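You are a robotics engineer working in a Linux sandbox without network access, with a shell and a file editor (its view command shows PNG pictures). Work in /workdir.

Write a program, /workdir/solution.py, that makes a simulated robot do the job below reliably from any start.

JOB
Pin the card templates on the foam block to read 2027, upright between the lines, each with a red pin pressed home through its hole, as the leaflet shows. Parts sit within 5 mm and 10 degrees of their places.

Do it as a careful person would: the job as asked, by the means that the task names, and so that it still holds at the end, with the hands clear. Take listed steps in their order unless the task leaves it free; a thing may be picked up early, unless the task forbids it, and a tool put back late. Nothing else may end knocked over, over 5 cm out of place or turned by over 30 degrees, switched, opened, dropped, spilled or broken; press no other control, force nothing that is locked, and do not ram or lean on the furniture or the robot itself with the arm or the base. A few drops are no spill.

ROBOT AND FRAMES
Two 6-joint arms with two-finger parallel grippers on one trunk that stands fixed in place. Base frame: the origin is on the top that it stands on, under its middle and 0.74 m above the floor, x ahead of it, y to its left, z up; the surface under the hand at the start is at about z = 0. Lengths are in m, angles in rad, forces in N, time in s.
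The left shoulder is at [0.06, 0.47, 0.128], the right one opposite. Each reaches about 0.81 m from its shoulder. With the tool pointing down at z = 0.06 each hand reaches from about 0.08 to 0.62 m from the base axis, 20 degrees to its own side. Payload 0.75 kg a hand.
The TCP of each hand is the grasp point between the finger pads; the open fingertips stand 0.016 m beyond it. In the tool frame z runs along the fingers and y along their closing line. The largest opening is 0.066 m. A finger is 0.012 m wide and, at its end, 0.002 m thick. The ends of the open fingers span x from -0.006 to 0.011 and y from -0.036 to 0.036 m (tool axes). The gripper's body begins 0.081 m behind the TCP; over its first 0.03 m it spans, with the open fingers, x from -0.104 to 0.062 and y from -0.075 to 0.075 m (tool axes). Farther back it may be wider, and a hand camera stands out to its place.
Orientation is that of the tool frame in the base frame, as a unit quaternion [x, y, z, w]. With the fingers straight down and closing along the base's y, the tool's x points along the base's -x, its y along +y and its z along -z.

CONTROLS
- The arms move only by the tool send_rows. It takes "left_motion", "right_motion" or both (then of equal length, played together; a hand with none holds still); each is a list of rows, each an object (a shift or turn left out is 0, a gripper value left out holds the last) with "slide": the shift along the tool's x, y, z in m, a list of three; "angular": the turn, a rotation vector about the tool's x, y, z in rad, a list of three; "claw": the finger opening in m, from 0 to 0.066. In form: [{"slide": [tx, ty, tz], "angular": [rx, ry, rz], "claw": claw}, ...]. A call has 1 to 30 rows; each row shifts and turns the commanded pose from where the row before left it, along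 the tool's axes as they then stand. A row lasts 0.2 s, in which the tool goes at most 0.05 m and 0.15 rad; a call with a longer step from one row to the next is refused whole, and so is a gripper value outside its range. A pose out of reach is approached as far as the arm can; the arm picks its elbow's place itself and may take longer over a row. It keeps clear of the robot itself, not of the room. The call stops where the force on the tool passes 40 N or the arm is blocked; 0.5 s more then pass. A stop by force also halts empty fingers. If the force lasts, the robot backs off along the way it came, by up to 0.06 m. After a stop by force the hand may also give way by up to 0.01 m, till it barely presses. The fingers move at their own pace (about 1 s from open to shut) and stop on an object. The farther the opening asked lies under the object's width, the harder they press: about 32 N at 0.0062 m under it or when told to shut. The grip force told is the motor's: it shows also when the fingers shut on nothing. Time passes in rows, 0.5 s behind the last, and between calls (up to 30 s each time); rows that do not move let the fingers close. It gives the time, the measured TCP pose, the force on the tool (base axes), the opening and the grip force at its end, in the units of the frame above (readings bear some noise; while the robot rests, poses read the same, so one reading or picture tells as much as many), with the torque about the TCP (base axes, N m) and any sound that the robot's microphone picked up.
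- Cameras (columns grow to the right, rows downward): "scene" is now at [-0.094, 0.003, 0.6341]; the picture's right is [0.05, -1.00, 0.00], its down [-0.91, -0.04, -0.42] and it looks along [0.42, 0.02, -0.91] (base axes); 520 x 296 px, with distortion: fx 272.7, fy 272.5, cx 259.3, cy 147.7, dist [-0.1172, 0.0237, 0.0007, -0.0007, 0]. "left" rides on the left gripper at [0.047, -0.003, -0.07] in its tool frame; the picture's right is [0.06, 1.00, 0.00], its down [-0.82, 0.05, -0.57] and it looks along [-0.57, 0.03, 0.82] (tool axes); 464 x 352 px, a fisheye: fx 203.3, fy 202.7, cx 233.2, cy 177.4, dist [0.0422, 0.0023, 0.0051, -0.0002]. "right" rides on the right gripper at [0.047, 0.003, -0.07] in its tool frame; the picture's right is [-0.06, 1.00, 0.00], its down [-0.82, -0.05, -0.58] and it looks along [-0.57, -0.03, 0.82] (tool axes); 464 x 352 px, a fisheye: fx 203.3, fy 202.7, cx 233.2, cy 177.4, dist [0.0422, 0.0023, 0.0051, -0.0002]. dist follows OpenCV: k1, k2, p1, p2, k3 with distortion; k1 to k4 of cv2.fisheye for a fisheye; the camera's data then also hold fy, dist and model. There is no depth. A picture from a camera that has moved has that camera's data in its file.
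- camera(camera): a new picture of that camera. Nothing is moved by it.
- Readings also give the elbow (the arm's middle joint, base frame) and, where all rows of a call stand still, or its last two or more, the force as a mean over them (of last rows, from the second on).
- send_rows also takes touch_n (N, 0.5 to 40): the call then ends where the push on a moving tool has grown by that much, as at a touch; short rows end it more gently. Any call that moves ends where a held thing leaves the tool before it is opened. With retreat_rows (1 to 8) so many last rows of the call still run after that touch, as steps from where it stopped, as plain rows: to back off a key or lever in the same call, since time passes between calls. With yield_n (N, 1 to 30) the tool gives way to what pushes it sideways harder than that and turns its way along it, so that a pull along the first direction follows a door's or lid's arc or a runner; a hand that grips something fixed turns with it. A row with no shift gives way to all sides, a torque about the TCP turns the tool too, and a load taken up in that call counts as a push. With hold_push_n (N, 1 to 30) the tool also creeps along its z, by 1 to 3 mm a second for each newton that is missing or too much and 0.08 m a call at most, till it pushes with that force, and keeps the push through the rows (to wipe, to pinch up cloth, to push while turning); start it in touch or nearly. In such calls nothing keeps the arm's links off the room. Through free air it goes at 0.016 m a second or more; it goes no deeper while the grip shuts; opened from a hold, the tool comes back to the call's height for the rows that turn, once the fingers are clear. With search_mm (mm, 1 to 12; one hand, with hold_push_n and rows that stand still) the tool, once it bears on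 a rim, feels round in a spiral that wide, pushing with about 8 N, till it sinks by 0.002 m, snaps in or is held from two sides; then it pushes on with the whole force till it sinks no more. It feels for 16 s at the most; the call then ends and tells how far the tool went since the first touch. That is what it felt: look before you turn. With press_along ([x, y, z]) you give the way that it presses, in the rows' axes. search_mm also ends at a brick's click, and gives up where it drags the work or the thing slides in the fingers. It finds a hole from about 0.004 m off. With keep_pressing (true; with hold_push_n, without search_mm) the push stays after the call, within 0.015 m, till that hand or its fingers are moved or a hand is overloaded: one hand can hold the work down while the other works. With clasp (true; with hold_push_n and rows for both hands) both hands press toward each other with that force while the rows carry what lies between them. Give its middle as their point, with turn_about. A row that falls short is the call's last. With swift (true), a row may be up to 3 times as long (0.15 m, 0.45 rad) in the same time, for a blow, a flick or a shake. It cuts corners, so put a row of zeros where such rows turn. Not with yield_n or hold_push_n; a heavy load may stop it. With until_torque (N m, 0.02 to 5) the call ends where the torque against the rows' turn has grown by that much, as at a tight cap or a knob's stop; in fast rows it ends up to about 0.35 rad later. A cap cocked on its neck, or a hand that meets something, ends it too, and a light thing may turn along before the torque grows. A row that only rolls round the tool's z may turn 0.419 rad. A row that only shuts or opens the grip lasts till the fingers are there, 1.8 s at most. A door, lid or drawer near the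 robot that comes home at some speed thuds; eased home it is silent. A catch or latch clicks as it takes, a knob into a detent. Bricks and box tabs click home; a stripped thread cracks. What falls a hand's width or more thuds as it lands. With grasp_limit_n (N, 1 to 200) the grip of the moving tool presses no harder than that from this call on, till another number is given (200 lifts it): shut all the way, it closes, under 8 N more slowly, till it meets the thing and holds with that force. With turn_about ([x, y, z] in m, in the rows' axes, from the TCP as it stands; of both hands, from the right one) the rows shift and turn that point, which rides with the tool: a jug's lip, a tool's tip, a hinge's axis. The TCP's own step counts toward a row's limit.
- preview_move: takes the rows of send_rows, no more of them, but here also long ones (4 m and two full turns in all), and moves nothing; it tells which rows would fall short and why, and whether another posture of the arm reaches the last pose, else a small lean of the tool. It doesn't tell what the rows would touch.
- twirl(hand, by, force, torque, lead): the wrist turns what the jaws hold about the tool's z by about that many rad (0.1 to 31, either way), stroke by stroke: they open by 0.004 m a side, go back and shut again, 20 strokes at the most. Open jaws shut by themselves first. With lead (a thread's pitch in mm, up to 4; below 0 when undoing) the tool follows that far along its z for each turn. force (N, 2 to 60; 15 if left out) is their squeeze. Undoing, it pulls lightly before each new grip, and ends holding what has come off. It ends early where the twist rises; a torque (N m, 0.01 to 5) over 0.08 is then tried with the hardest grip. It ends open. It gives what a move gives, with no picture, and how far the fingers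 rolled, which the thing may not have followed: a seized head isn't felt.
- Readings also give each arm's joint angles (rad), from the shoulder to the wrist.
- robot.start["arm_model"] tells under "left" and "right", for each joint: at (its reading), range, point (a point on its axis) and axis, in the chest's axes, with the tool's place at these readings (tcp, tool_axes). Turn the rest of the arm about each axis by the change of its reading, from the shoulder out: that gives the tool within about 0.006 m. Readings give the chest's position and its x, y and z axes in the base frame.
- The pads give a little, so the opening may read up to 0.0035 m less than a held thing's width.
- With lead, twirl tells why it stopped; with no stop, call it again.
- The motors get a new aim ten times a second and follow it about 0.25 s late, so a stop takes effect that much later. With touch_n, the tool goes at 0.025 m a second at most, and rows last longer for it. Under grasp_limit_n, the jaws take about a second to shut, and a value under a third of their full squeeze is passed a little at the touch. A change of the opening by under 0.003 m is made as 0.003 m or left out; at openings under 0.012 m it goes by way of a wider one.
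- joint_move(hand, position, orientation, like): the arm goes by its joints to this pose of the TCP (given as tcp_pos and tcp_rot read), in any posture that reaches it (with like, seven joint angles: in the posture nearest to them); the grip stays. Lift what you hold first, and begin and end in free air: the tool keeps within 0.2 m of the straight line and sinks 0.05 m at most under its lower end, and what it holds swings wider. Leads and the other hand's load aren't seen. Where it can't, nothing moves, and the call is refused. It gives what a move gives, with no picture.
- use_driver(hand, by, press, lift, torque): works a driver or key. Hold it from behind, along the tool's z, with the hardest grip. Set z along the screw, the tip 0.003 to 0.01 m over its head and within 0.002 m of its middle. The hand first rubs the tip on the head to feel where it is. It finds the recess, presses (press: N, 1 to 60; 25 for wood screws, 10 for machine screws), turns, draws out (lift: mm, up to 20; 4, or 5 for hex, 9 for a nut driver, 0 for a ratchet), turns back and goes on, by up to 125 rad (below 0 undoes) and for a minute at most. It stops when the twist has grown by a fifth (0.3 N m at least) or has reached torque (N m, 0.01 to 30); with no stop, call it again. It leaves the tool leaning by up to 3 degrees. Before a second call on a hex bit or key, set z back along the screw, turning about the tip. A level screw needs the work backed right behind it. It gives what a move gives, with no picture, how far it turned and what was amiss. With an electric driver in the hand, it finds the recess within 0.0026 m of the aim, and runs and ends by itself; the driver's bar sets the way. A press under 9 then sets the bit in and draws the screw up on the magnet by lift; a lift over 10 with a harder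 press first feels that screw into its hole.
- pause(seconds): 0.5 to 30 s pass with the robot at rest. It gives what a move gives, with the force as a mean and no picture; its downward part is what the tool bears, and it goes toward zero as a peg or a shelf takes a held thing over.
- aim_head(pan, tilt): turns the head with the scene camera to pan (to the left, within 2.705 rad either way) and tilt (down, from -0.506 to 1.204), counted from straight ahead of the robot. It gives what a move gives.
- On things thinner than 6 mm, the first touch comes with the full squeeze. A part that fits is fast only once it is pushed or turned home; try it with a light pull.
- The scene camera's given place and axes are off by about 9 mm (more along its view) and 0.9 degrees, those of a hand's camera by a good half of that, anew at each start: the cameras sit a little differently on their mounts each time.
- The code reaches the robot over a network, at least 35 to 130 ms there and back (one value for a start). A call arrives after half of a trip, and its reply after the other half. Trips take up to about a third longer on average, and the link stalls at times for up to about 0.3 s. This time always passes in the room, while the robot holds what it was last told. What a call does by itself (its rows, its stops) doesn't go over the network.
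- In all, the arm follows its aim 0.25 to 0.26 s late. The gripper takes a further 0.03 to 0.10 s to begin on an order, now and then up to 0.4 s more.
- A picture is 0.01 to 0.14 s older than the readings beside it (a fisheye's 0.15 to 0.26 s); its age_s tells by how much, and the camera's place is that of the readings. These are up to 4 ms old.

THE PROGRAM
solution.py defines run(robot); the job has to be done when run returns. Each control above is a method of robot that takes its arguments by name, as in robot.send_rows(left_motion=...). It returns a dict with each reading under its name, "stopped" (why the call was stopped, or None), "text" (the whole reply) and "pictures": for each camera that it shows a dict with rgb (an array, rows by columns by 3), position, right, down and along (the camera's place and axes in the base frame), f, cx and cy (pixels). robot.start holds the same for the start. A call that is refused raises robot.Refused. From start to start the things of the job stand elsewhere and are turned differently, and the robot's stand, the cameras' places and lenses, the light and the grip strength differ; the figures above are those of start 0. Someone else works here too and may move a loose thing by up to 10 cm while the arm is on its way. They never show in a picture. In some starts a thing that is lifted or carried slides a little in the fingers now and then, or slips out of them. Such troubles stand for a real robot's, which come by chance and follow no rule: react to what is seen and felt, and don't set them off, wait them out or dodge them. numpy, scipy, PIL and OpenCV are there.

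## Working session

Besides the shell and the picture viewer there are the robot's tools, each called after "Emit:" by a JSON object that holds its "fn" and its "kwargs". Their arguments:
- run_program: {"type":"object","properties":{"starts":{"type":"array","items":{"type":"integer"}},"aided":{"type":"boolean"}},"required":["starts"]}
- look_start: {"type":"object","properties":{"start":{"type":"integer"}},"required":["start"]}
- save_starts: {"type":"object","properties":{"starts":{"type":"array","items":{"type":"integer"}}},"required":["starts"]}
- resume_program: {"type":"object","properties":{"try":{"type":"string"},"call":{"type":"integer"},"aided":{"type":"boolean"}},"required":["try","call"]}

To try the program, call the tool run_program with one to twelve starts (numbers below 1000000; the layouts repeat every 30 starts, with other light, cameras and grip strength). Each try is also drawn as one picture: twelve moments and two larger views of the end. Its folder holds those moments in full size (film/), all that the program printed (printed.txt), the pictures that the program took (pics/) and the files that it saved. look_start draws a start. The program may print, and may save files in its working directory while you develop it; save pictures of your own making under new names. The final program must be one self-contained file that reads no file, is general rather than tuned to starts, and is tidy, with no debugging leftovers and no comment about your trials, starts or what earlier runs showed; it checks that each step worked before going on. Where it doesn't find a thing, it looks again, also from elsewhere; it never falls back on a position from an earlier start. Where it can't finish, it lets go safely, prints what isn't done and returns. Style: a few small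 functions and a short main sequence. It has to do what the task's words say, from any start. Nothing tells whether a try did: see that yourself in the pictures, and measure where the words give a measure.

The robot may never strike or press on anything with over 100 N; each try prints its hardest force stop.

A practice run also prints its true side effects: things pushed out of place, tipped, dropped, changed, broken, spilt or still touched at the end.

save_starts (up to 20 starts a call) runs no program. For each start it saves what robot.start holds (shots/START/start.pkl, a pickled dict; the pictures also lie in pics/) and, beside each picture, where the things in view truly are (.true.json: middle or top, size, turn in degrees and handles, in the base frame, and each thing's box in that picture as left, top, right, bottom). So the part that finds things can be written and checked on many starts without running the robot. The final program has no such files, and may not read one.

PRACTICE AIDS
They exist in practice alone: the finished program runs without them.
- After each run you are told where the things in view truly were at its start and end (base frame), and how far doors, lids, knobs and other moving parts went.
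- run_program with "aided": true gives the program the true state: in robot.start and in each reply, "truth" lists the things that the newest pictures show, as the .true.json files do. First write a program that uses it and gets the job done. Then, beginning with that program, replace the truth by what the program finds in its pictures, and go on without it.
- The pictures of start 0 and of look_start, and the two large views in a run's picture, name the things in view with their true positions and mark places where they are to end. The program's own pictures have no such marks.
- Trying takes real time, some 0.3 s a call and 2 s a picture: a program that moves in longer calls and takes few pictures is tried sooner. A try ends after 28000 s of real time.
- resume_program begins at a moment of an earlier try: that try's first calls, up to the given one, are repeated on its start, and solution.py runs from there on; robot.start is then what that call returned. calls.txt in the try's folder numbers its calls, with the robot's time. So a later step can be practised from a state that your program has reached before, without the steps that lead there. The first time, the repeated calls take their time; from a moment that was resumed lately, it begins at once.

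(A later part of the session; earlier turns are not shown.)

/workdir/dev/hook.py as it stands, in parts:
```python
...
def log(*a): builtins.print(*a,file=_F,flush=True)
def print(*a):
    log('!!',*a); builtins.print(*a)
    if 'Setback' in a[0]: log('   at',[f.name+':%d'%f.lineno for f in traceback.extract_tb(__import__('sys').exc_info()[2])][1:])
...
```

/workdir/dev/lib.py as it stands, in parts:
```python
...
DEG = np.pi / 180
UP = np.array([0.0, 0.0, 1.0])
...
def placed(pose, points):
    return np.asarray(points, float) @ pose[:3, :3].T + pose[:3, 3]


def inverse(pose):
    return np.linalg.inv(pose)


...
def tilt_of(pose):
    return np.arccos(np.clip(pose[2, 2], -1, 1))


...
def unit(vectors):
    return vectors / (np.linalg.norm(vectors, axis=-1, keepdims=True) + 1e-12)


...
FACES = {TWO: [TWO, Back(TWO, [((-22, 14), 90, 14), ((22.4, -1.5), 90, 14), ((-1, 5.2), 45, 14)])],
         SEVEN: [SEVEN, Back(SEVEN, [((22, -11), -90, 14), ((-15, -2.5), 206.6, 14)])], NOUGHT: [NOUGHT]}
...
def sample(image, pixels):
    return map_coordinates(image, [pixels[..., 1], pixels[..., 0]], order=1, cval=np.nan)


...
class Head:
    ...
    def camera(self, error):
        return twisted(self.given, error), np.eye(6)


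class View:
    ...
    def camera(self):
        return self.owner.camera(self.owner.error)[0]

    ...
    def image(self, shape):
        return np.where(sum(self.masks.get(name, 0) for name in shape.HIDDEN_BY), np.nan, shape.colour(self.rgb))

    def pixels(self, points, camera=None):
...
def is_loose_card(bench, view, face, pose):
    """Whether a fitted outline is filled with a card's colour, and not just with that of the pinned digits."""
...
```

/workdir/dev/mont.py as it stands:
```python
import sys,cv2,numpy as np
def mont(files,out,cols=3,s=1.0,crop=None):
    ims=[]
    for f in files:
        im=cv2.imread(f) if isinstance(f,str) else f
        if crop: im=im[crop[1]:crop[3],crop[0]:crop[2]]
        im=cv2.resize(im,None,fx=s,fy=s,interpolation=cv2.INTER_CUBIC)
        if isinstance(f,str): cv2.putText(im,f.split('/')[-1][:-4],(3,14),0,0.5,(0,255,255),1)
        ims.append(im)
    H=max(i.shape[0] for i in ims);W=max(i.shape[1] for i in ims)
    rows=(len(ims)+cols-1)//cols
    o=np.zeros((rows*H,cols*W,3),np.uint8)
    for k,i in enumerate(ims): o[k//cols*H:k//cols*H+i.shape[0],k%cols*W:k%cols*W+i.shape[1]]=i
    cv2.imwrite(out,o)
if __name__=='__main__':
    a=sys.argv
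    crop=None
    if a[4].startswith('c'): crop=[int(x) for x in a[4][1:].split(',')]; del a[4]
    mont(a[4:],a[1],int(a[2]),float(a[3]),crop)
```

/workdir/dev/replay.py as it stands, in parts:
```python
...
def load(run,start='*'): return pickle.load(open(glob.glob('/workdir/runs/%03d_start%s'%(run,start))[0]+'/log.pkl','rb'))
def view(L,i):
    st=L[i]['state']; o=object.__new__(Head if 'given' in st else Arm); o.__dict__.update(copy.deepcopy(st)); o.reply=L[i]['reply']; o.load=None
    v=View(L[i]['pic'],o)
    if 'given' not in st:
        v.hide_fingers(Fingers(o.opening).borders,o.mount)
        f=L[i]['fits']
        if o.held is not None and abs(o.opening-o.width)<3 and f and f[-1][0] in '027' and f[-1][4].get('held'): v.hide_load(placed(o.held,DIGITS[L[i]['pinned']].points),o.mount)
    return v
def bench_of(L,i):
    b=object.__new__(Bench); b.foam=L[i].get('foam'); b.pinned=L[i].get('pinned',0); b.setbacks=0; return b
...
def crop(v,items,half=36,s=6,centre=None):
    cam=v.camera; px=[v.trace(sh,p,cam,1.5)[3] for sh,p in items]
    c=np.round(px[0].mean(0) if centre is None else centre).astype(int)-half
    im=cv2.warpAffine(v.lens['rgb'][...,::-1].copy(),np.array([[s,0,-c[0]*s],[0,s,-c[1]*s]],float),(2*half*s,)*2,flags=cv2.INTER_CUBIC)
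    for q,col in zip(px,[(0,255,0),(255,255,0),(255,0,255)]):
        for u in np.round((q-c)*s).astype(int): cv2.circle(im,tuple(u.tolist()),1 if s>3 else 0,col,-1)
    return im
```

```bash
cd /workdir && cat > dev/d3.sh <<'E'
#!/bin/bash
for d in "$@"; do echo "== $d"; grep -v "^    v\|^SLOT\|   at \[\|RESULT\|  #\|^END" $d/log.txt | sed -n '/DROP/,$p' | sed -E 's/block \[[^;]*//; s/Setback with . digits pinned: //; s/; the commanded.*//; s/stopped in row//; s/ +/ /g; s/\.[0-9]([ )|])/\1/g' | awk '/ true/{n=split($0,a,";"); s=""; for(i=1;i<=n;i++){ m=split(a[i],w," "); if (a[i]~/\[/ && w[m]>3) s=s a[i]}; if (s!="") printf " {T%s}", s; next} /DROP|found|LAID|GAVE/{printf "\n%s",$0; next} {printf " /%s",$0}'; echo; done
E
chmod +x dev/d3.sh; dev/d3.sh runs/050_start{1,2,6,8} | grep -v "^ LAID\|^$" | cut -c1-330
```

```text
== runs/050_start1
 DROP 0 (4 139 40 | -0 -0 -26) /!! test drop.
 found card 0 (4 169 -36 | 13 -8 33) {T nought [135 169 18] 125 165} / pick left 0 w 14 h61 l15 call 92 / miss [-0 0 -0.4] F [ 0. -0 1.9] / grip 13 8.1 / inhand shift (1 2 -2 | 1 -1 5) 13.1 / place left h17 l28 call 106 / inhand shift (0 0 0 | 1 -3 2) 13.1
 found card 2 (10 256 -35 | -0 -0 -0) / pick left 2 w 44 h0 l20 call 127 / miss [ 0 -0 -0.4] F [ 1. -0 1.3] / grip 43 7.8 / inhand shift (1 -0 0 | 0 -0 -0) 43.2
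 DROP 2 (50 91 33 | 0 -0 -4) /!! test drop.
 found card overturned 2 (91 85 -42 | -0 -0 167) {T nought [129 32 54] 87 180 two [221 87 12] -102 180} / TURN OVER / pick left overturned 2 w 14 h-102 l34 call 161 / miss [-0 -1. 2.3] F [ 0 -5 8.5] / grip 13 8.0 /!! 5 (left hand): the held thing left the tool
 found card overturned 2 (92 88 -42 | -0 -0 167) {T nought [129 32 54] 87 180 two [222 90 12] -102 180} / TURN OVER / pick left overturned 2 w 14 h77 l33 call 194 / miss [-0 -2. 2.7] F [-1. 0 6.3] / grip 13 8.6 / turned, call 219
 found card overturned 2 (141 -36 -42 | -0 0 73) {T nought [129 32 54] 87 180 two [274 -38 12] 164 180} / TURN OVER / pick left overturned 2 w 14 h163 l20 call 226 / miss [ 1 -0 2. ] F [-0 0. 6.7] / grip 13 8.2 /!! 5 (left hand): the held thing left the tool
 found card overturned 2 (135 -31 -42 | 0 0 54) {T nought [129 32 54] 87 180 two [267 -31 12] 144 180} / TURN OVER / pick left overturned 2 w 14 h144 l33 call 258 / miss [ 1 -1 2.5] F [ 1 -1 6. ] / grip 12 10.2 / inhand shift (0 0 -0 | -2 -0 -9) 12.5 / turned, call 284
 found card overturned 2 (154 -65 -42 | -0 0 -113) {T nought [129 32 54] 87 180 two [286 -66 12] -23 180} / TURN OVER / pick right overturned 2 w 14 h156 l33 call 291 / miss [0 1 3. ] F [-1. 1 6. ] / grip 13 8.8 / inhand shift (-1 -0 -0 | 0 -0 0) 13.4 / turned, call 316
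 found card overturned 2 (110 -56 -42 | 0 -0 20) {T nought [129 32 54] 87 180 two [243 -56 12] 111 180} / TURN OVER / pick left overturned 2 w 14 h110 l33 call 323 / miss [-1 -1 2.4] F [-1 -1 4.3] / grip 12 10.4 / inhand shift (-0 -0 -0 | -1 -0 -14) 12.2 /!! 7 (left hand): the held thing left the tool
 GAVE UP 2 {T nought [129 32 54] 87 180 two [243 -52 26] 96 180}
 found card 7 (112 255 -35 | -0 -0 -0) / pick left 7 w 46 h0 l20 call 357 / miss [-0 -0 0.1] F [ 1 -0 2.5] / grip 45 9.2 / inhand shift (1 -0 1 | 1 0 -0) 45.1 / set_down left 7 (115 186 -35 | 0 0 -90) call 371
 found card 7 (116 182 -35 | 0 -0 -89) / pick right 7 w 46 h-89 l27 call 389 / miss [1. 0 0.8] F [1. 4 1.3] / grip 45 8.1 / inhand shift (-2 0 2 | -1 2 2) 45.4
 DROP 7 (45 -29 33 | 0 0 5) /!! test drop.
 found card overturned 7 (92 -21 -42 | -0 -0 -172) {T nought [129 32 54] 87 180 two [ 184 -114 32] -173 66 seven [223 -20 12] -82 180} / TURN OVER / pick left overturned 7 w 14 h34 l20 call 425 /!! the overturned 7 is not seen where it should be.
 found card overturned 7 (129 58 -42 | 0 -0 -165) {T nought [129 32 54] 87 180 two [ 184 -114 32] -173 66 seven [260 60 12] -75 180} / TURN OVER / pick left overturned 7 w 14 h104 l33 call 444 / miss [ 0 -2 2.6] F [-0 -0 5.3] / grip 13 9.3 / turned, call 468
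 found card 7 (95 -32 -42 | -0 -0 10) {T nought [129 32 54] 87 180 two [ 184 -114 32] -173 66} / pick right 7 w 14 h-16 l19 call 479 / miss [-0 0 2.8] F [ 0 -0 7.6] / grip 13 9.0 / place right h-25 l19 call 494
== runs/050_start2
 DROP 0 (52 75 46 | -0 -0 12) /!! test drop.
 found card 0 (48 68 -19 | 25 59 31) {T nought [282 -30 37] -81 65} / pick left 0 w 14 h176 l30 call 125 / miss [ 0 -0 -0.2] F [ 8 -10 -1.5] / grip 12 10.1 / inhand shift (2 0 -0 | 0 -0 -2) 12.6 / set_down left 0 (10 178 -35 | 0 0 -90) call 139
 found card 0 (6 174 -35 | -0 -0 -89) / pick left 0 w 14 h-115 l0 call 154 / miss [-0 -0 2.2] F [ 0 -0 9.6] / grip 13 9.0 / inhand shift (-0 2 0 | 2 0 -4) 13.3 / place left h-22 l2 call 169
 found card 2 (11 256 -35 | -0 0 -0) / pick left 2 w 58 h89 l19 call 191 / miss [-1. 0 0.7] F [ 0 -1 2.1] / grip 58 8.7
 DROP 2 (9 136 43 | 0 -0 10) /!! test drop.
 found card 2 (17 141 -22 | -52 33 22) {T two [249 44 34] -33 60} / pick left 2 w 14 h-68 l40 call 225 / miss [0 2 1.2] F [-2 5 1.3] /!! the left hand has no proper hold.
 found card 2 (3 138 -21 | -68 2 0) {T two [233 40 32] -86 69} / pick left 2 w 58 h-90 l34 call 257 / miss [-0 0 0.3] F [-1 4 1. ] / grip 58 8.8 / inhand shift (-0 1 1 | -0 -0 0) 58.0 / set_down left 2 (114 177 -35 | 0 0 -90) call 272
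 found card 2 (120 173 -42 | -0 0 -90) / pick left 2 w 14 h-1 l26 call 287 / miss [ 0 -0 1.6] F [ 6 -6 0.5] / grip 14 9.1 / inhand shift (1 2 1 | -2 1 -2) 14.3 / place left h91 l23 call 301
 found card 7 (114 257 -35 | 0 0 -0) / pick left 7 w 46 h0 l20 call 322 / miss [0 0. 0.8] F [-0 -0 2.1] / grip 45 8.1 / inhand shift (-0 -0 1 | -0 0 1) 45.2 / set_down left 7 (115 186 -35 | 0 0 -90) call 336
 found card 7 (114 185 -35 | 0 0 -89) / pick right 7 w 46 h-90 l20 call 354 / miss [ 1 -0 0.5] F [0 1. 1.9] / grip 45 8.3 / inhand shift (0 0 1 | 1 0 0) 45.2
 DROP 7 (49 88 30 | 0 -0 -24) /!! test drop.
 found card 7 (-34 103 21 | -71 18 96) {T seven [319 -26 12] -102 180} /!! no hand can get to the 7.
 found card overturned 7 (-38 121 9 | 51 -61 -53) {T seven [319 -26 12] -102 180} / TURN OVER /!! no hand can get to the overturned 7.
 found card overturned 7 (-38 107 6 | 11 -71 -11) {T seven [319 -26 12] -102 180} / TURN OVER /!! no hand can get to the overturned 7.
 GAVE UP 3 {T seven [319 -26 12] -102 180} /!! All four digits are pinned upright.
== runs/050_start6
 DROP 0 (44 55 23 | -0 0 10) /!! test drop.
 found card 0 (47 52 -16 | 43 62 44) {T nought [230 101 38] -81 70} / pick left 0 w 14 h176 l36 call 110 / miss [ 0 -0 0.2] F [ 4 -4. -1.3] / grip 12 8.4 / inhand shift (1 0 -0 | -0 -0 -3) 12.7 / set_down left 0 (10 178 -35 | 0 0 -90) call 124
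 found card 0 (11 177 -35 | -0 0 -92) / pick left 0 w 14 h-118 l0 call 138 / miss [-0. -0 2. ] F [-1 1 10.9] / grip 13 9.1 / inhand shift (-0 2 -0 | 1 -0 -3) 13.4 / place left h-21 l2 call 153 / inhand shift (0 -0 -0 | 0 1 -2) 12.8
 found card 2 (11 256 -35 | -0 0 -0) / pick left 2 w 44 h0 l20 call 175 / miss [-0 -0 0.6] F [1. 0 2.6] / grip 43 9.0
 DROP 2 (-2 140 34 | 0 -0 -1) /!! test drop.
 found card overturned 2 (-5 168 -38 | 15 -0 9) {T two [176 219 19] 100 165} / TURN OVER / pick left overturned 2 w 14 h99 l18 call 209 / miss [-1. 0 0.3] F [-1 -1 3.5] / grip 13 8.6 / inhand shift (-1 -1 2 | -1 -1 0) 13.4 / turned, call 233
 found card 2 (106 -13 -42 | -0 -0 157) / pick left 2 w 14 h112 l19 call 240 / miss [-0. -1 2.2] F [-0 0 8.5] / grip 13 8.9 / place left h-45 l19 call 254 / inhand shift (-0 0 -0 | -3 -2 0) 13.2
 found card 7 (114 256 -35 | 0 0 0) / pick left 7 w 46 h0 l20 call 275 / miss [0 0 0.4] F [0 0. 1.1] / grip 45 8.8
 DROP 7 (26 137 44 | 0 -0 -20) /!! test drop.
 found card 7 (26 136 -0 | 0 0 -20) / pick left 7 w 14 h69 l19 call 309 / miss [-1. 0 0.2] F [-0 -2. 1.5] / grip 13 8.1 / inhand shift (-1 -0 0 | -3 0 -0) 13.4 / place left h90 l17 call 322 / inhand shift (0 -0 0 | -3 -1 0) 13.4 / inhand shift (0 0 -0 | 3 0 0) 13.4
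== runs/050_start8
 DROP 0 (26 134 32 | -0 -0 13) /!! test drop.
 found card 0 (26 160 -34 | -9 -1 -16) {T nought [158 112 23] 72 171} / pick left 0 w 14 h-42 l23 call 92 / miss [-0 1 -0.6] F [ 0 -0 2. ] / grip 14 8.8 / inhand shift (0 2 1 | 1 2 -0) 14.7 / place left h-23 l22 call 106
 found card 2 (11 256 -35 | -0 0 -0) / pick left 2 w 44 h0 l20 call 127 / miss [0. 0 0.2] F [ 1 -1 1.9] / grip 43 7.7 / set_down left 2 (114 177 -35 | 0 0 -90) call 141
 found card 2 (113 177 -35 | 0 0 -89) / pick right 2 w 44 h-89 l20 call 159 / miss [-0 -0 -1. ] F [-0 1 0.6] / grip 48 9.5 /!! 4 (right hand): the held thing left the tool
 found card 2 (114 176 -35 | -0 -0 -90) {T nought [131 -19 54] 86 180} / pick left 2 w 58 h0 l20 call 192 / miss [-1 0 -0.1] F [ 0 -0 1.8] / grip 58 8.6 / set_down left 2 (114 177 -35 | 0 0 -90) call 206
 found card 2 (113 176 -35 | 0 0 -89) {T nought [131 -19 54] 86 180} / pick right 2 w 44 h-88 l20 call 222 / miss [ 0 -2 -4.2] F [ 3 8 -1.6] / grip 48 9.7 /!! 4 (right hand): the held thing left the tool
 found card 2 (114 177 -35 | 0 -0 -88) {T nought [131 -19 54] 86 180} / pick left 2 w 58 h2 l19 call 254 / miss [ 0 0 -0.3] F [ 0 -0 1.7] / grip 57 9.3 / set_down left 2 (114 177 -35 | 0 0 -90) call 268
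 found card 2 (112 177 -35 | 0 -0 -89) {T nought [131 -19 54] 86 180} / pick right 2 w 44 h-89 l20 call 284 / miss [-0 -1 -4.1] F [ 2 10. 0.5] / grip 48 9.4 /!! 6 (right hand): the held thing left the tool
 found card 2 (112 176 -35 | -0 -0 -90) {T nought [131 -19 54] 86 180} / pick left 2 w 58 h0 l19 call 316 / miss [ 0 -0 0.1] F [1 0. 2.5] / grip 57 8.9 / inhand shift (-0 1 0 | -0 0 -0) 57.9 / set_down left 2 (114 177 -35 | 0 0 -90) call 330
 found card 2 (114 176 -35 | 0 -0 -89) {T nought [131 -19 54] 86 180} / pick right 2 w 44 h-88 l20 call 346 / miss [1 0 0.5] F [0 0 1.8] / grip 42 9.7 / inhand shift (-2 0 0 | 0 1 1) 42.9
 DROP 2 (52 38 47 | 0 0 -7) /!! test drop.
 GAVE UP 2 {T nought [131 -19 54] 86 180}
 found card 7 (113 254 -35 | -0 0 0) / pick left 7 w 46 h0 l20 call 383 / miss [-0 0 -0. ] F [ 0 -0 1.3] / grip 45 8.2 / inhand shift (0 0 1 | -0 0 1) 45.1 / set_down left 7 (115 186 -35 | 0 0 -90) call 397
 found card 7 (116 182 -35 | -0 0 -90) / pick right 7 w 46 h-89 l20 call 415 / miss [1 1 0.7] F [0. 1 2. ] / grip 45 8.7 / inhand shift (-0 1 1 | 2 1 -0) 45.4
 DROP 7 (45 -76 37 | -0 0 -8) /!! test drop.
 found card overturned 7 (87 -73 -42 | 0 -0 -178) {T nought [131 -19 54] 86 180 two [182 28 32] -175 69 seven [ 219 -124 12] -88 180} / TURN OVER / pick right overturned 7 w 14 h28 l27 call 450 / miss [0 0 1.3] F [1 1 6.3] / grip 13 8.9 / turned, call 475
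 found card 7 (108 12 -42 | 0 0 88) {T nought [131 -19 54] 86 180 two [182 28 32] -175 69} / pick right 7 w 14 h179 l0 call 482 / miss [0 0 2.8] F [ 0 -2 7. ] / grip 13 8.7 / place right h91 l0 call 498
```

```bash
cd /workdir && dev/d3.sh runs/050_start{9,13,21,26} | grep -v "^ LAID\|^$" | cut -c1-330
```

```text
== runs/050_start9
 DROP 0 (-12 140 29 | 0 0 13) /!! test drop.
 found card 0 (-17 174 -37 | 10 -7 -7) {T nought [114 224 17] 83 167} / pick left 0 w 14 h20 l16 call 92 / miss [ 0 0 -0.3] F [-1 -0 2.8] /!! the left hand has no proper hold.
 found card 0 (-18 179 -36 | 1 -12 -3) {T nought [113 230 18] 85 168} / pick left 0 w 14 h-28 l17 call 122 / miss [-1 0 1.8] F [-1 0 11.6] / grip 14 7.8 / inhand shift (0 0 0 | 3 2 0) 14.1 / place left h-23 l22 call 136
 found card 2 (10 257 -35 | -0 0 -0) / pick left 2 w 44 h0 l20 call 157 / miss [ 0 -0 -0.9] F [0 0 2.9] / grip 42 8.3
 DROP 2 (45 58 27 | 0 0 3) /!! test drop.
 found card overturned 2 (90 49 -42 | -0 -0 158) {T nought [131 81 54] 91 180 two [221 101 12] -112 180} / TURN OVER / pick left overturned 2 w 14 h-111 l27 call 191 / miss [-0 -0 1.7] F [-2. -2 7.6] / grip 13 8.0 /!! 5 (left hand): the held thing left the tool
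 found card overturned 2 (92 50 -42 | -0 -0 157) {T nought [131 81 54] 91 180 two [222 102 12] -112 180} / TURN OVER / pick left overturned 2 w 14 h67 l33 call 224 / miss [-0 -1 2.4] F [-0 0 6.6] / grip 13 7.9 / turned, call 249
 found card overturned 2 (158 -51 -42 | 0 -0 -169) {T nought [131 81 54] 91 180 two [287 -1 12] -80 180} / TURN OVER / pick left overturned 2 w 14 h100 l34 call 256 / miss [-0 -1 2.1] F [-1 0 5. ] / grip 12 7.9 / inhand shift (0 -3 -0 | 0 -0 12) 12.9 / turned, call 280
 found card overturned 2 (136 -75 -42 | 0 -0 -77) {T nought [131 81 54] 91 180 two [266 -26 12] 13 180} / TURN OVER / pick left overturned 2 w 14 h-167 l20 call 287 /!! the overturned 2 is not seen where it should be.
 found card overturned 2 (103 4 -42 | 0 -0 -83) {T nought [131 81 54] 91 180 two [234 55 12] 7 180} / TURN OVER / pick left overturned 2 w 14 h6 l26 call 308 / miss [ 0 -0 1.7] F [ 2 -0 7.7] / grip 13 8.4 / turned, call 333
 found card 2 (113 5 -41 | -0 -0 179) {T nought [131 81 54] 91 180} / pick left 2 w 14 h134 l19 call 340 / miss [ 1 -0 2. ] F [-0 -0 9.2] / grip 13 8.6 / set_down left 2 (114 177 -35 | 0 0 -90) call 354
 found card 2 (114 176 -35 | 0 -0 -90) {T nought [131 81 54] 91 180} / pick left 2 w 44 h-90 l19 call 371 / miss [0 0 0.3] F [ 0 -0 1.6] / grip 48 10.2 /!! 4 (left hand): the held thing left the tool
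 GAVE UP 2 {T nought [131 81 54] 91 180}
 found card 7 (114 256 -35 | -0 0 0) / pick left 7 w 46 h0 l20 call 407 / miss [ 0 -0 0.3] F [0 0 1.7] / grip 45 7.6 / inhand shift (1 -0 0 | 1 -0 -1) 45.3
 DROP 7 (47 82 33 | 0 -0 -11) /!! test drop.
 found card overturned 7 (92 80 -42 | 0 0 176) {T nought [131 81 54] 91 180 seven [223 131 12] -94 180} / TURN OVER / pick left overturned 7 w 14 h22 l26 call 445 / miss [-0 -0 1.6] F [2 1 7.4] / grip 13 9.2 / turned, call 470
 found card 7 (24 -131 -41 | 64 26 24) {T nought [131 81 54] 91 180} /!! no hand can get to the 7.
 found card 7 (147 -16 -42 | -0 -0 -85) {T nought [131 81 54] 91 180} / pick right 7 w 14 h-111 l19 call 495 / miss [-0 1. 2.5] F [-0 -0 6. ] / grip 13 8.8 / place right h-27 l19 call 510
== runs/050_start13
 DROP 0 (-12 136 27 | 0 -0 -11) /!! test drop.
 found card 0 (4 141 -20 | -66 7 6) {T nought [133 142 31] -51 67} / pick left 0 w 58 h-83 l40 call 114 / miss [-0 -0 1.2] F [0. 3 2. ] / grip 57 8.9 / inhand shift (-1 0 0 | 0 0 2) 57.3 / set_down left 0 (114 178 -35 | 0 0 -90) call 131 /!! 8 (left hand): the held thing left the tool
 found card 0 (11 150 -33 | 27 3 167) {T nought [142 151 22] 74 27} / pick left 0 w 14 h137 l34 call 149 / miss [ 1 -1 1.8] F [ 1 6 11.6] / grip 17 9.3 /!! the left hand has no proper hold.
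 found card 0 (11 151 -33 | 26 4 167) {T nought [142 151 22] 74 27} / pick left 0 w 14 h-42 l26 call 181 / miss [0 1 4.4] F [ 0. 16 22. ] /!! the left hand has no proper hold.
 GAVE UP 1 {T nought [142 151 22] 74 27}
 found card 2 (11 258 -35 | -0 0 -0) / pick left 2 w 44 h0 l20 call 211 / miss [-0 0 0.7] F [ 0 -0 1.4] / grip 42 8.8
 DROP 2 (-0 132 33 | 0 0 -4) /!! test drop.
 found card overturned 2 (4 165 -33 | -12 1 1) {T nought [141 151 22] 73 27 two [134 164 24] 92 168} / TURN OVER / pick left overturned 2 w 14 h91 l39 call 245 / miss [-1 -0 0.2] F [ 0 -1 2.8] / grip 13 8.2 /!! 5 (left hand): the held thing left the tool
 found card overturned 2 (5 166 -32 | -9 3 0) {T nought [143 151 22] 73 27 two [136 166 23] 91 170} / TURN OVER / pick left overturned 2 w 14 h-89 l18 call 278 / miss [-0 -1. 0. ] F [ 0 -0 5.1] / grip 14 9.8 / inhand shift (0 -2 0 | 3 2 0) 14.4 / turned, call 303
 found card 2 (134 -14 -42 | -0 -0 170) {T nought [145 151 22] 73 27} / pick right 2 w 14 h125 l19 call 310 / miss [0 0 2.2] F [-0 1 6.2] / grip 13 8.7 / place right h-45 l19 call 326
 found card 7 (113 257 -35 | 0 0 -0) / pick left 7 w 46 h0 l19 call 348 / miss [ 0 -0 1. ] F [ 0 -0 1.4] / grip 45 8.4 / set_down left 7 (115 186 -35 | 0 0 -90) call 362
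 found card 7 (116 185 -35 | -0 0 -89) / pick right 7 w 46 h-89 l27 call 380 / miss [-0 0 0.7] F [1 5 0.8] / grip 45 8.5
 DROP 7 (48 -6 36 | -0 0 -18) /!! test drop.
 found card overturned 7 (93 -21 -42 | -0 -0 159) {T nought [145 151 22] 73 27 seven [225 -22 12] -110 180} / TURN OVER / pick left overturned 7 w 14 h69 l33 call 415 / miss [ 0 -1 2.2] F [-0 0 7.3] / grip 13 9.1 / inhand shift (-1 -0 -0 | 2 1 0) 13.3 / turned, call 440
 found card 7 (95 -29 -42 | -0 0 9) {T nought [145 151 22] 73 27} / pick right 7 w 14 h-17 l20 call 447 / miss [2 0 2.6] F [3 2. 9.7] / grip 13 9.1 / place right h-26 l19 call 462
== runs/050_start21
 DROP 0 (46 23 25 | 0 0 23) /!! test drop.
 found card 0 (47 21 -17 | 48 54 54) {T nought [230 22 37] -79 69} / pick left 0 w 14 h-179 l33 call 111 / miss [ 0 -1. -0.1] F [ 5 -7. -1.2] / grip 12 8.2 / inhand shift (1 0 -0 | -0 1 -1) 12.9 / set_down left 0 (10 178 -35 | 0 0 -90) call 125
 found card 0 (9 176 -35 | 0 -0 -90) / pick left 0 w 14 h-116 l0 call 140 / miss [-0 0 2.4] F [-2 0 13.7] / grip 12 8.7 / inhand shift (-0 1 0 | 3 -0 -5) 12.9 / place left h-20 l3 call 155
 found card 2 (10 255 -34 | 0 0 -0) / pick left 2 w 44 h0 l20 call 177 / miss [-1 0 0.4] F [0 0. 2.4] / grip 42 8.0 / inhand shift (1 -0 1 | 0 -0 0) 42.9
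 DROP 2 (24 136 41 | -0 0 1) /!! test drop.
 found card overturned 2 (31 170 -36 | 19 1 -1) {T two [213 172 19] 88 161} / TURN OVER / pick left overturned 2 w 14 h88 l14 call 211 / miss [-0 0 0.5] F [-0 -1 2.6] / grip 13 8.8 / inhand shift (0 -0 0 | 6 0 2) 13.3 / turned, call 235
 found card 2 (107 -10 -42 | 0 -0 151) / pick left 2 w 14 h-118 l10 call 242 / miss [ 0. -0 3.2] F [-0 -1 7.9] / grip 14 7.4 /!! 7 (left hand): the held thing left the tool
 found card 2 (109 -10 -42 | 0 -0 144) / pick left 2 w 14 h53 l0 call 275 / miss [-0 -1 4.3] F [ 0 -0 9.6] /!! the left hand has no proper hold.
 found card 2 (114 -14 -42 | 0 -0 143) / pick left 2 w 14 h-127 l10 call 305 / miss [ 0 -0 3.4] F [-0 -2 8.6] / grip 13 9.4 /!! 5 (left hand): the held thing left the tool
 GAVE UP 2
 found card 7 (112 254 -35 | -0 0 0) / pick left 7 w 14 h89 l20 call 338 / miss [-0. -0 1.7] F [-0 0 8.8] / grip 13 9.3
 DROP 7 (54 -95 38 | 0 -0 -4) /!! test drop.
 found card 7 (-36 95 14 | -72 12 94) {T seven [240 -97 35] -79 54} /!! no hand can get to the 7.
 found card 7 (-36 -103 12 | -70 26 98) {T seven [240 -97 35] -79 54} /!! no hand can get to the 7.
 found card 7 (-36 92 14 | -72 15 95) {T seven [240 -97 35] -79 54} /!! no hand can get to the 7.
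 GAVE UP 3 {T seven [240 -97 35] -79 54} /!! All four digits are pinned upright.
== runs/050_start26
 DROP 0 (10 138 32 | 0 -0 -9) /!! test drop.
 found card 0 (8 167 -37 | 17 -4 17) {T nought [239 269 18] 107 163} / pick left 0 w 58 h108 l10 call 92 /!! something is in the left hand's way.
 found card 0 (-20 168 -37 | 6 -8 13) {T nought [209 268 17] 104 169} / pick left 0 w 14 h41 l9 call 115 / miss [-0 -1 -0. ] F [-2. -0 4.8] /!! the left hand has no proper hold.
 found card 0 (-23 170 -40 | 4 -7 14) {T nought [208 270 17] 104 170} / pick left 0 w 14 h-9 l16 call 145 / miss [-1. -0 -0.6] F [ 0. -1 1.9] /!! 3 (left hand): the held thing left the tool
 GAVE UP 1 {T nought [208 270 17] 104 170}
 found card 2 (11 257 -35 | -0 0 0) / pick left 2 w 44 h0 l20 call 175 / miss [-0 -1. 0.3] F [1 0 1.6] / grip 42 7.8
 DROP 2 (5 138 46 | -0 0 -9) /!! test drop.
 found card overturned 2 (8 171 -33 | 15 -6 21) {T nought [208 269 18] 108 163 two [237 272 21] 114 163} / TURN OVER / pick left overturned 2 w 14 h112 l19 call 212 / miss [-0 -1 2. ] F [-4 2. 13.2] / grip 13 8.3 / inhand shift (-0 -0 -0 | -7 -0 -1) 13.4 / turned, call 237
 found card 2 (101 -17 -42 | -0 -0 179) {T nought [208 269 17] 107 170} / pick left 2 w 14 h-89 l20 call 244 / miss [-0 -0 2.8] F [ 0 -4 9. ] / grip 13 8.9 / place left h89 l19 call 259
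 found card 7 (115 255 -35 | 0 0 0) / pick left 7 w 46 h0 l20 call 281 / miss [ 0 -0 0.1] F [2 0 1.9] / grip 45 7.7 / inhand shift (1 -0 0 | 1 -0 -1) 45.4
 DROP 7 (49 5 39 | 0 0 -7) /!! test drop.
 found card 7 (-33 -104 20 | -70 18 97) {T nought [208 269 17] 107 170 seven [283 99 38] -75 67} /!! no hand can get to the 7.
 found card overturned 7 (-43 -93 -0 | 71 25 -98) {T nought [208 269 17] 107 170 seven [283 99 38] -75 67} / TURN OVER /!! no hand can get to the overturned 7.
 found card overturned 7 (-36 -101 18 | -67 -36 75) {T nought [208 269 17] 107 170 seven [283 99 38] -75 67} / TURN OVER /!! no hand can get to the overturned 7.
 GAVE UP 3 {T nought [208 269 17] 107 170 seven [283 99 38] -75 67} /!! All four digits are pinned upright.
```

```bash
cd /workdir && cat > dev/steep.py <<'E'
import sys,types; sys.path.insert(0,'/workdir/dev')
from replay import *
ims=[]
faces={f.name:f for c in FACES for f in FACES[c]}
for st in (1,2,6,8,9,13,21,26):
    L=load(50,st)
    for i,e in enumerate(L):
        for name,guess,doubt,a,k,r,m in e['fits']:
            if r is not None and name in faces and k.get('least')==0.7 and tilt_of(r)>35*DEG:
                v=view(L,i); v.match=m; b=bench_of(L,i); face=faces[name]
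                eye=placed(inverse(r),v.camera[:3,3])
                body=placed(r,face.body+UP*2); col=sample(v.image(face),v.pixels(body))
                true=[t for t in e['truth'] if 'card' in t['name'] and np.linalg.norm(np.array(t['centre'])*1000-r[:3,3])<20 and t['tilt']>30]
                ok=is_loose_card(b,v,face,r)
                print(st,i,name,'m %.2f'%m,'tilt %d'%(tilt_of(r)/DEG),'guess %d'%(tilt_of(guess)/DEG),'ang %d'%(np.arccos(unit(eye)[2])/DEG),'d %d'%np.linalg.norm(eye),'col',np.nanpercentile(col,[5,50,80]).round(),'hidden %.2f'%np.isnan(col).mean(),ok,'TRUE' if true else 'false')
                if ok and not true: ims.append(crop(v,[(face,r)],half=80,s=2))
mont(ims[:8],'/tmp/m.png',4)
E
python3 dev/steep.py; grep -h -A2 -E "pick \w+ 2 w 44 h-(8[0-9]|9[0-9])" runs/0{28,31,37,38,39,43,44,46,47,50}_*/log.txt | grep -c pick; for f in runs/0{28,31,37,38,39,43,44,46,47,50}_*/log.txt; do grep -v "^    v" $f | grep -A2 -E "pick \w+ 2 w 44 h-(8[0-9]|9[0-9])" | tr '\n' ' ' | sed 's/--/\n/g; s/  */ /g' | sed "s|^|${f:5:12} |"; echo; done | grep pick | cut -c1-130
```

```text
1 132 overturned 7 m 0.78 tilt 63 guess 0 ang 49 d 138 col [110. 125. 129.] hidden 0.00 True false
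2 40 0 m 0.98 tilt 63 guess 0 ang 37 d 131 col [55. 68. 70.] hidden 0.00 True TRUE
2 68 2 m 0.90 tilt 59 guess 62 ang 42 d 150 col [48. 56. 58.] hidden 0.00 True TRUE
2 77 2 m 0.89 tilt 68 guess 62 ang 51 d 152 col [44. 51. 55.] hidden 0.00 True TRUE
2 112 7 m 0.87 tilt 72 guess 62 ang 88 d 99 col [12. 21. 27.] hidden 0.00 True false
2 112 7 m 1.00 tilt 72 guess 62 ang 88 d 115 col [10. 15. 18.] hidden 0.00 True false
2 112 overturned 7 m 0.94 tilt 72 guess 62 ang 88 d 116 col [11. 16. 20.] hidden 0.00 True false
2 112 overturned 7 m 0.93 tilt 72 guess 62 ang 89 d 116 col [11. 17. 25.] hidden 0.00 True false
2 117 7 m 0.91 tilt 72 guess 62 ang 88 d 121 col [ 8. 11. 15.] hidden 0.00 True false
2 117 overturned 7 m 0.88 tilt 72 guess 62 ang 89 d 108 col [ 6. 11. 14.] hidden 0.00 True false
2 117 overturned 7 m 0.95 tilt 72 guess 62 ang 89 d 119 col [ 4.  9. 13.] hidden 0.00 True false
2 122 7 m 0.92 tilt 71 guess 62 ang 89 d 128 col [ 2. 10. 16.] hidden 0.00 True false
2 122 overturned 7 m 0.87 tilt 72 guess 62 ang 89 d 114 col [ 9. 14. 19.] hidden 0.00 True false
2 122 overturned 7 m 1.00 tilt 71 guess 62 ang 88 d 126 col [11. 14. 16.] hidden 0.00 True false
6 37 0 m 0.98 tilt 70 guess 0 ang 45 d 122 col [80. 94. 96.] hidden 0.00 True TRUE
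9 132 7 m 0.74 tilt 66 guess 0 ang 48 d 170 col [33. 44. 54.] hidden 0.00 True false
13 38 0 m 0.91 tilt 66 guess 61 ang 48 d 146 col [46. 55. 61.] hidden 0.00 True TRUE
21 37 0 m 0.98 tilt 67 guess 0 ang 40 d 129 col [58. 69. 71.] hidden 0.00 True TRUE
21 110 7 m 0.92 tilt 73 guess 61 ang 88 d 89 col [12. 17. 20.] hidden 0.00 True false
21 110 7 m 1.00 tilt 72 guess 61 ang 88 d 103 col [13. 17. 19.] hidden 0.00 True false
21 110 overturned 7 m 0.92 tilt 73 guess 61 ang 88 d 93 col [12. 19. 22.] hidden 0.00 True false
21 110 overturned 7 m 1.00 tilt 73 guess 61 ang 88 d 99 col [13. 16. 18.] hidden 0.00 True false
21 115 7 m 0.94 tilt 72 guess 61 ang 88 d 90 col [ 1.  9. 13.] hidden 0.00 True false
21 115 7 m 1.00 tilt 72 guess 61 ang 89 d 91 col [3. 7. 9.] hidden 0.00 True false
21 115 overturned 7 m 1.00 tilt 72 guess 61 ang 88 d 96 col [3. 7. 9.] hidden 0.00 True false
21 115 overturned 7 m 0.83 tilt 72 guess 61 ang 88 d 84 col [-23.   7.  11.] hidden 0.00 False false
21 121 7 m 0.90 tilt 72 guess 61 ang 88 d 88 col [15. 18. 21.] hidden 0.00 True false
21 121 7 m 1.00 tilt 72 guess 61 ang 88 d 104 col [15. 19. 21.] hidden 0.00 True false
21 121 overturned 7 m 0.96 tilt 72 guess 61 ang 89 d 102 col [17. 21. 25.] hidden 0.00 True false
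21 121 overturned 7 m 1.00 tilt 72 guess 61 ang 88 d 100 col [16. 20. 22.] hidden 0.00 True false
26 95 7 m 0.88 tilt 71 guess 62 ang 88 d 87 col [-9.  9. 12.] hidden 0.00 True false
26 95 overturned 7 m 0.81 tilt 71 guess 62 ang 88 d 74 col [ 7. 12. 14.] hidden 0.00 False false
26 100 7 m 0.98 tilt 73 guess 62 ang 88 d 99 col [15. 19. 22.] hidden 0.00 True false
26 100 overturned 7 m 0.99 tilt 73 guess 62 ang 88 d 113 col [16. 20. 21.] hidden 0.00 True false
26 100 overturned 7 m 0.71 tilt 67 guess 62 ang 82 d 95 col [-5. 13. 20.] hidden 0.00 False false
26 105 7 m 0.75 tilt 71 guess 62 ang 88 d 103 col [ 8. 13. 14.] hidden 0.00 False false
26 105 overturned 7 m 0.72 tilt 71 guess 62 ang 88 d 90 col [ 6.  9. 12.] hidden 0.00 False false
26 105 overturned 7 m 0.71 tilt 71 guess 62 ang 88 d 91 col [ 7. 11. 13.] hidden 0.00 True false
12
038_start128  pick right 2 w 44 h-89 l19 call 393 miss [0.8 0.3 2.3] F [1.2 2.3 1.7] grip 41.4 7.9 
038_start128  pick right 2 w 44 h-91 l19 call 425 miss [-0.5 1.2 2.4] F [0.4 2.9 1.3] !! Setback with 2 digits pinned: the right h
038_start128  pick right 2 w 44 h-94 l19 call 456 miss [-0.4 0.7 0.8] F [-0.7 -1.4 1.7] !! Setback with 2 digits pinned: the right
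038_start131  pick right 2 w 44 h-90 l20 call 221 miss [ 0.8 -0.5 0. ] F [0.5 2.1 2.8] grip 43.2 8.6 
044_start8/l  pick right 2 w 44 h-95 l19 call 382 miss [ 0.1 -0.9 -1.1] F [2.6 8.8 0.1] !! Setback with 2 digits pinned: the right
046_start18/  pick left 2 w 44 h-90 l19 call 86 miss [ 0. -0. -0.4] F [-0.1 -0.3 2.4] grip 47.9 10.7 
047_start3/l  pick left 2 w 44 h-89 l19 call 497 miss [-0.1 0. -0.4] F [ 0.5 -1.3 2.5] grip 42.9 8.5 
050_start8/l  pick right 2 w 44 h-89 l20 call 159 miss [-0.2 -0.8 -1. ] F [-0.1 1.2 0.6] grip 48.0 9.5 
050_start8/l  pick right 2 w 44 h-88 l20 call 222 miss [ 0.6 -2.2 -4.2] F [ 3.6 8.9 -1.6] grip 48.0 9.7 
050_start8/l  pick right 2 w 44 h-89 l20 call 284 miss [-0.1 -1.6 -4.1] F [ 2.9 10. 0.5] grip 48.0 9.4 
050_start8/l  pick right 2 w 44 h-88 l20 call 346 miss [1.2 0.9 0.5] F [0.2 0.9 1.8] grip 42.9 9.7 
050_start9/l  pick left 2 w 44 h-90 l19 call 371 miss [0.2 0.3 0.3] F [ 0.5 -0.9 1.6] grip 48.0 10.2 
```

View /tmp/m.png

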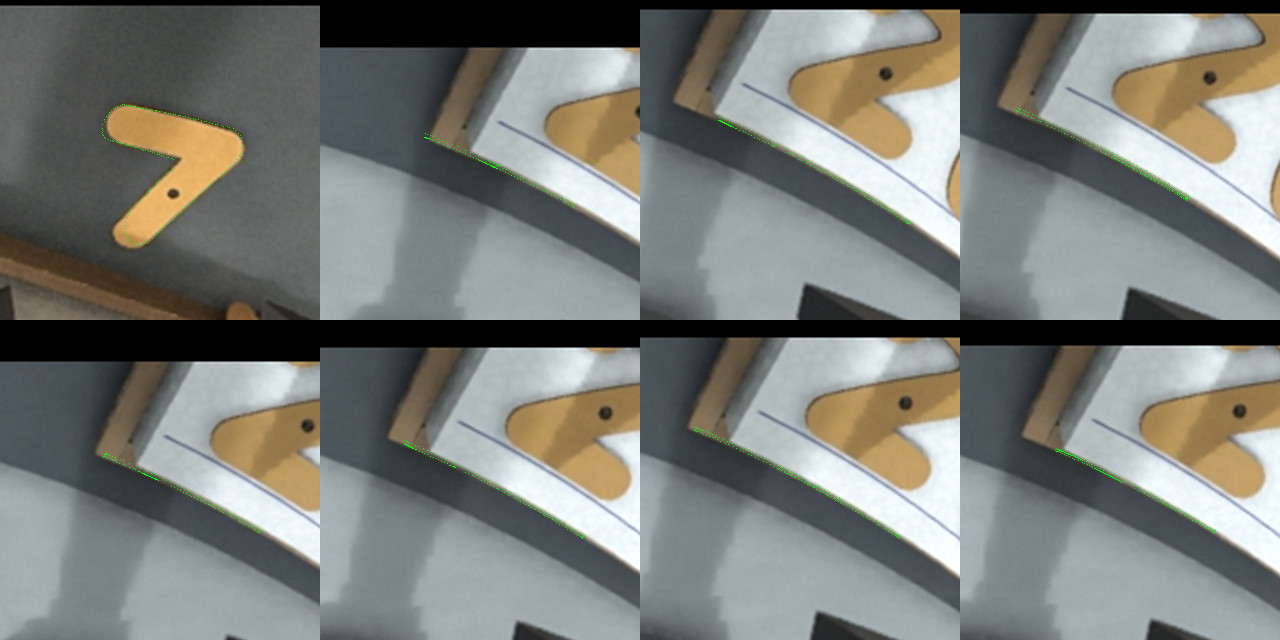

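```bash
cd /workdir && ls && cat mk.sh && wc -l src/* && ls dev | head -100
```

```text
__pycache__
dev
mk.sh
old
pics
runs
shots
solution.py
src
start0
v
#!/bin/bash
# usage: mk.sh final | mk.sh dev [extra hook files]
cd /workdir
cat src/p[1-8]*.py > dev/lib.py
if [ "$1" = final ]; then cp dev/lib.py solution.py; else shift; cat dev/lib.py dev/hook.py "$@" > solution.py; fi
python3 -m py_compile solution.py
   95 src/p1_geom.py
  214 src/p2_shapes.py
  171 src/p3_view.py
  234 src/p4_arm.py
   39 src/p5_find.py
  198 src/p6_bench.py
  253 src/p7_cards.py
  232 src/p8_pins.py
 1436 total
a1.py
a2.py
a3.py
a4.py
a5.py
a6.py
a7.py
a8.py
askew.py
b1.py
base.py
c1.py
c10.py
c11.py
c12.py
c13.py
c14.out
c14.py
c2.py
c3.py
c4.py
c5.py
c7.py
c8.py
c9.py
cov.py
d3.sh
drop.py
drop2.py
drop3.py
e1.py
ed.py
ff.py
flip.py
fp.py
g.npy
gap.py
hook.py
inject.py
k1.py
kin.py
lean.py
lean2.py
lean3.py
leanset.py
lib.py
lib_old.py
m1.py
mont.py
n1.py
n2.py
n3.py
n3a.out
n3b.out
n4.py
n5.py
n6.py
n7.py
n7_0.pkl
n7_1.pkl
n8.py
n8_0.pkl
n8_1.pkl
n9.py
plot.py
prev.py
q1.py
q2.py
q3.py
q4.py
q5.py
q6.py
q7.out
q7.py
q7a.out
q7a.py
qg.py
r1.py
replay.py
resume.py
s1.py
s2.py
s3.py
s4.py
s5.py
s6.py
s7.py
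s8.py
s9.py
same.py
short.py
sl.py
steep.py
sum.sh
t1.py
vis0.py
x0.py
x1.py
x2.py
x3.py
```

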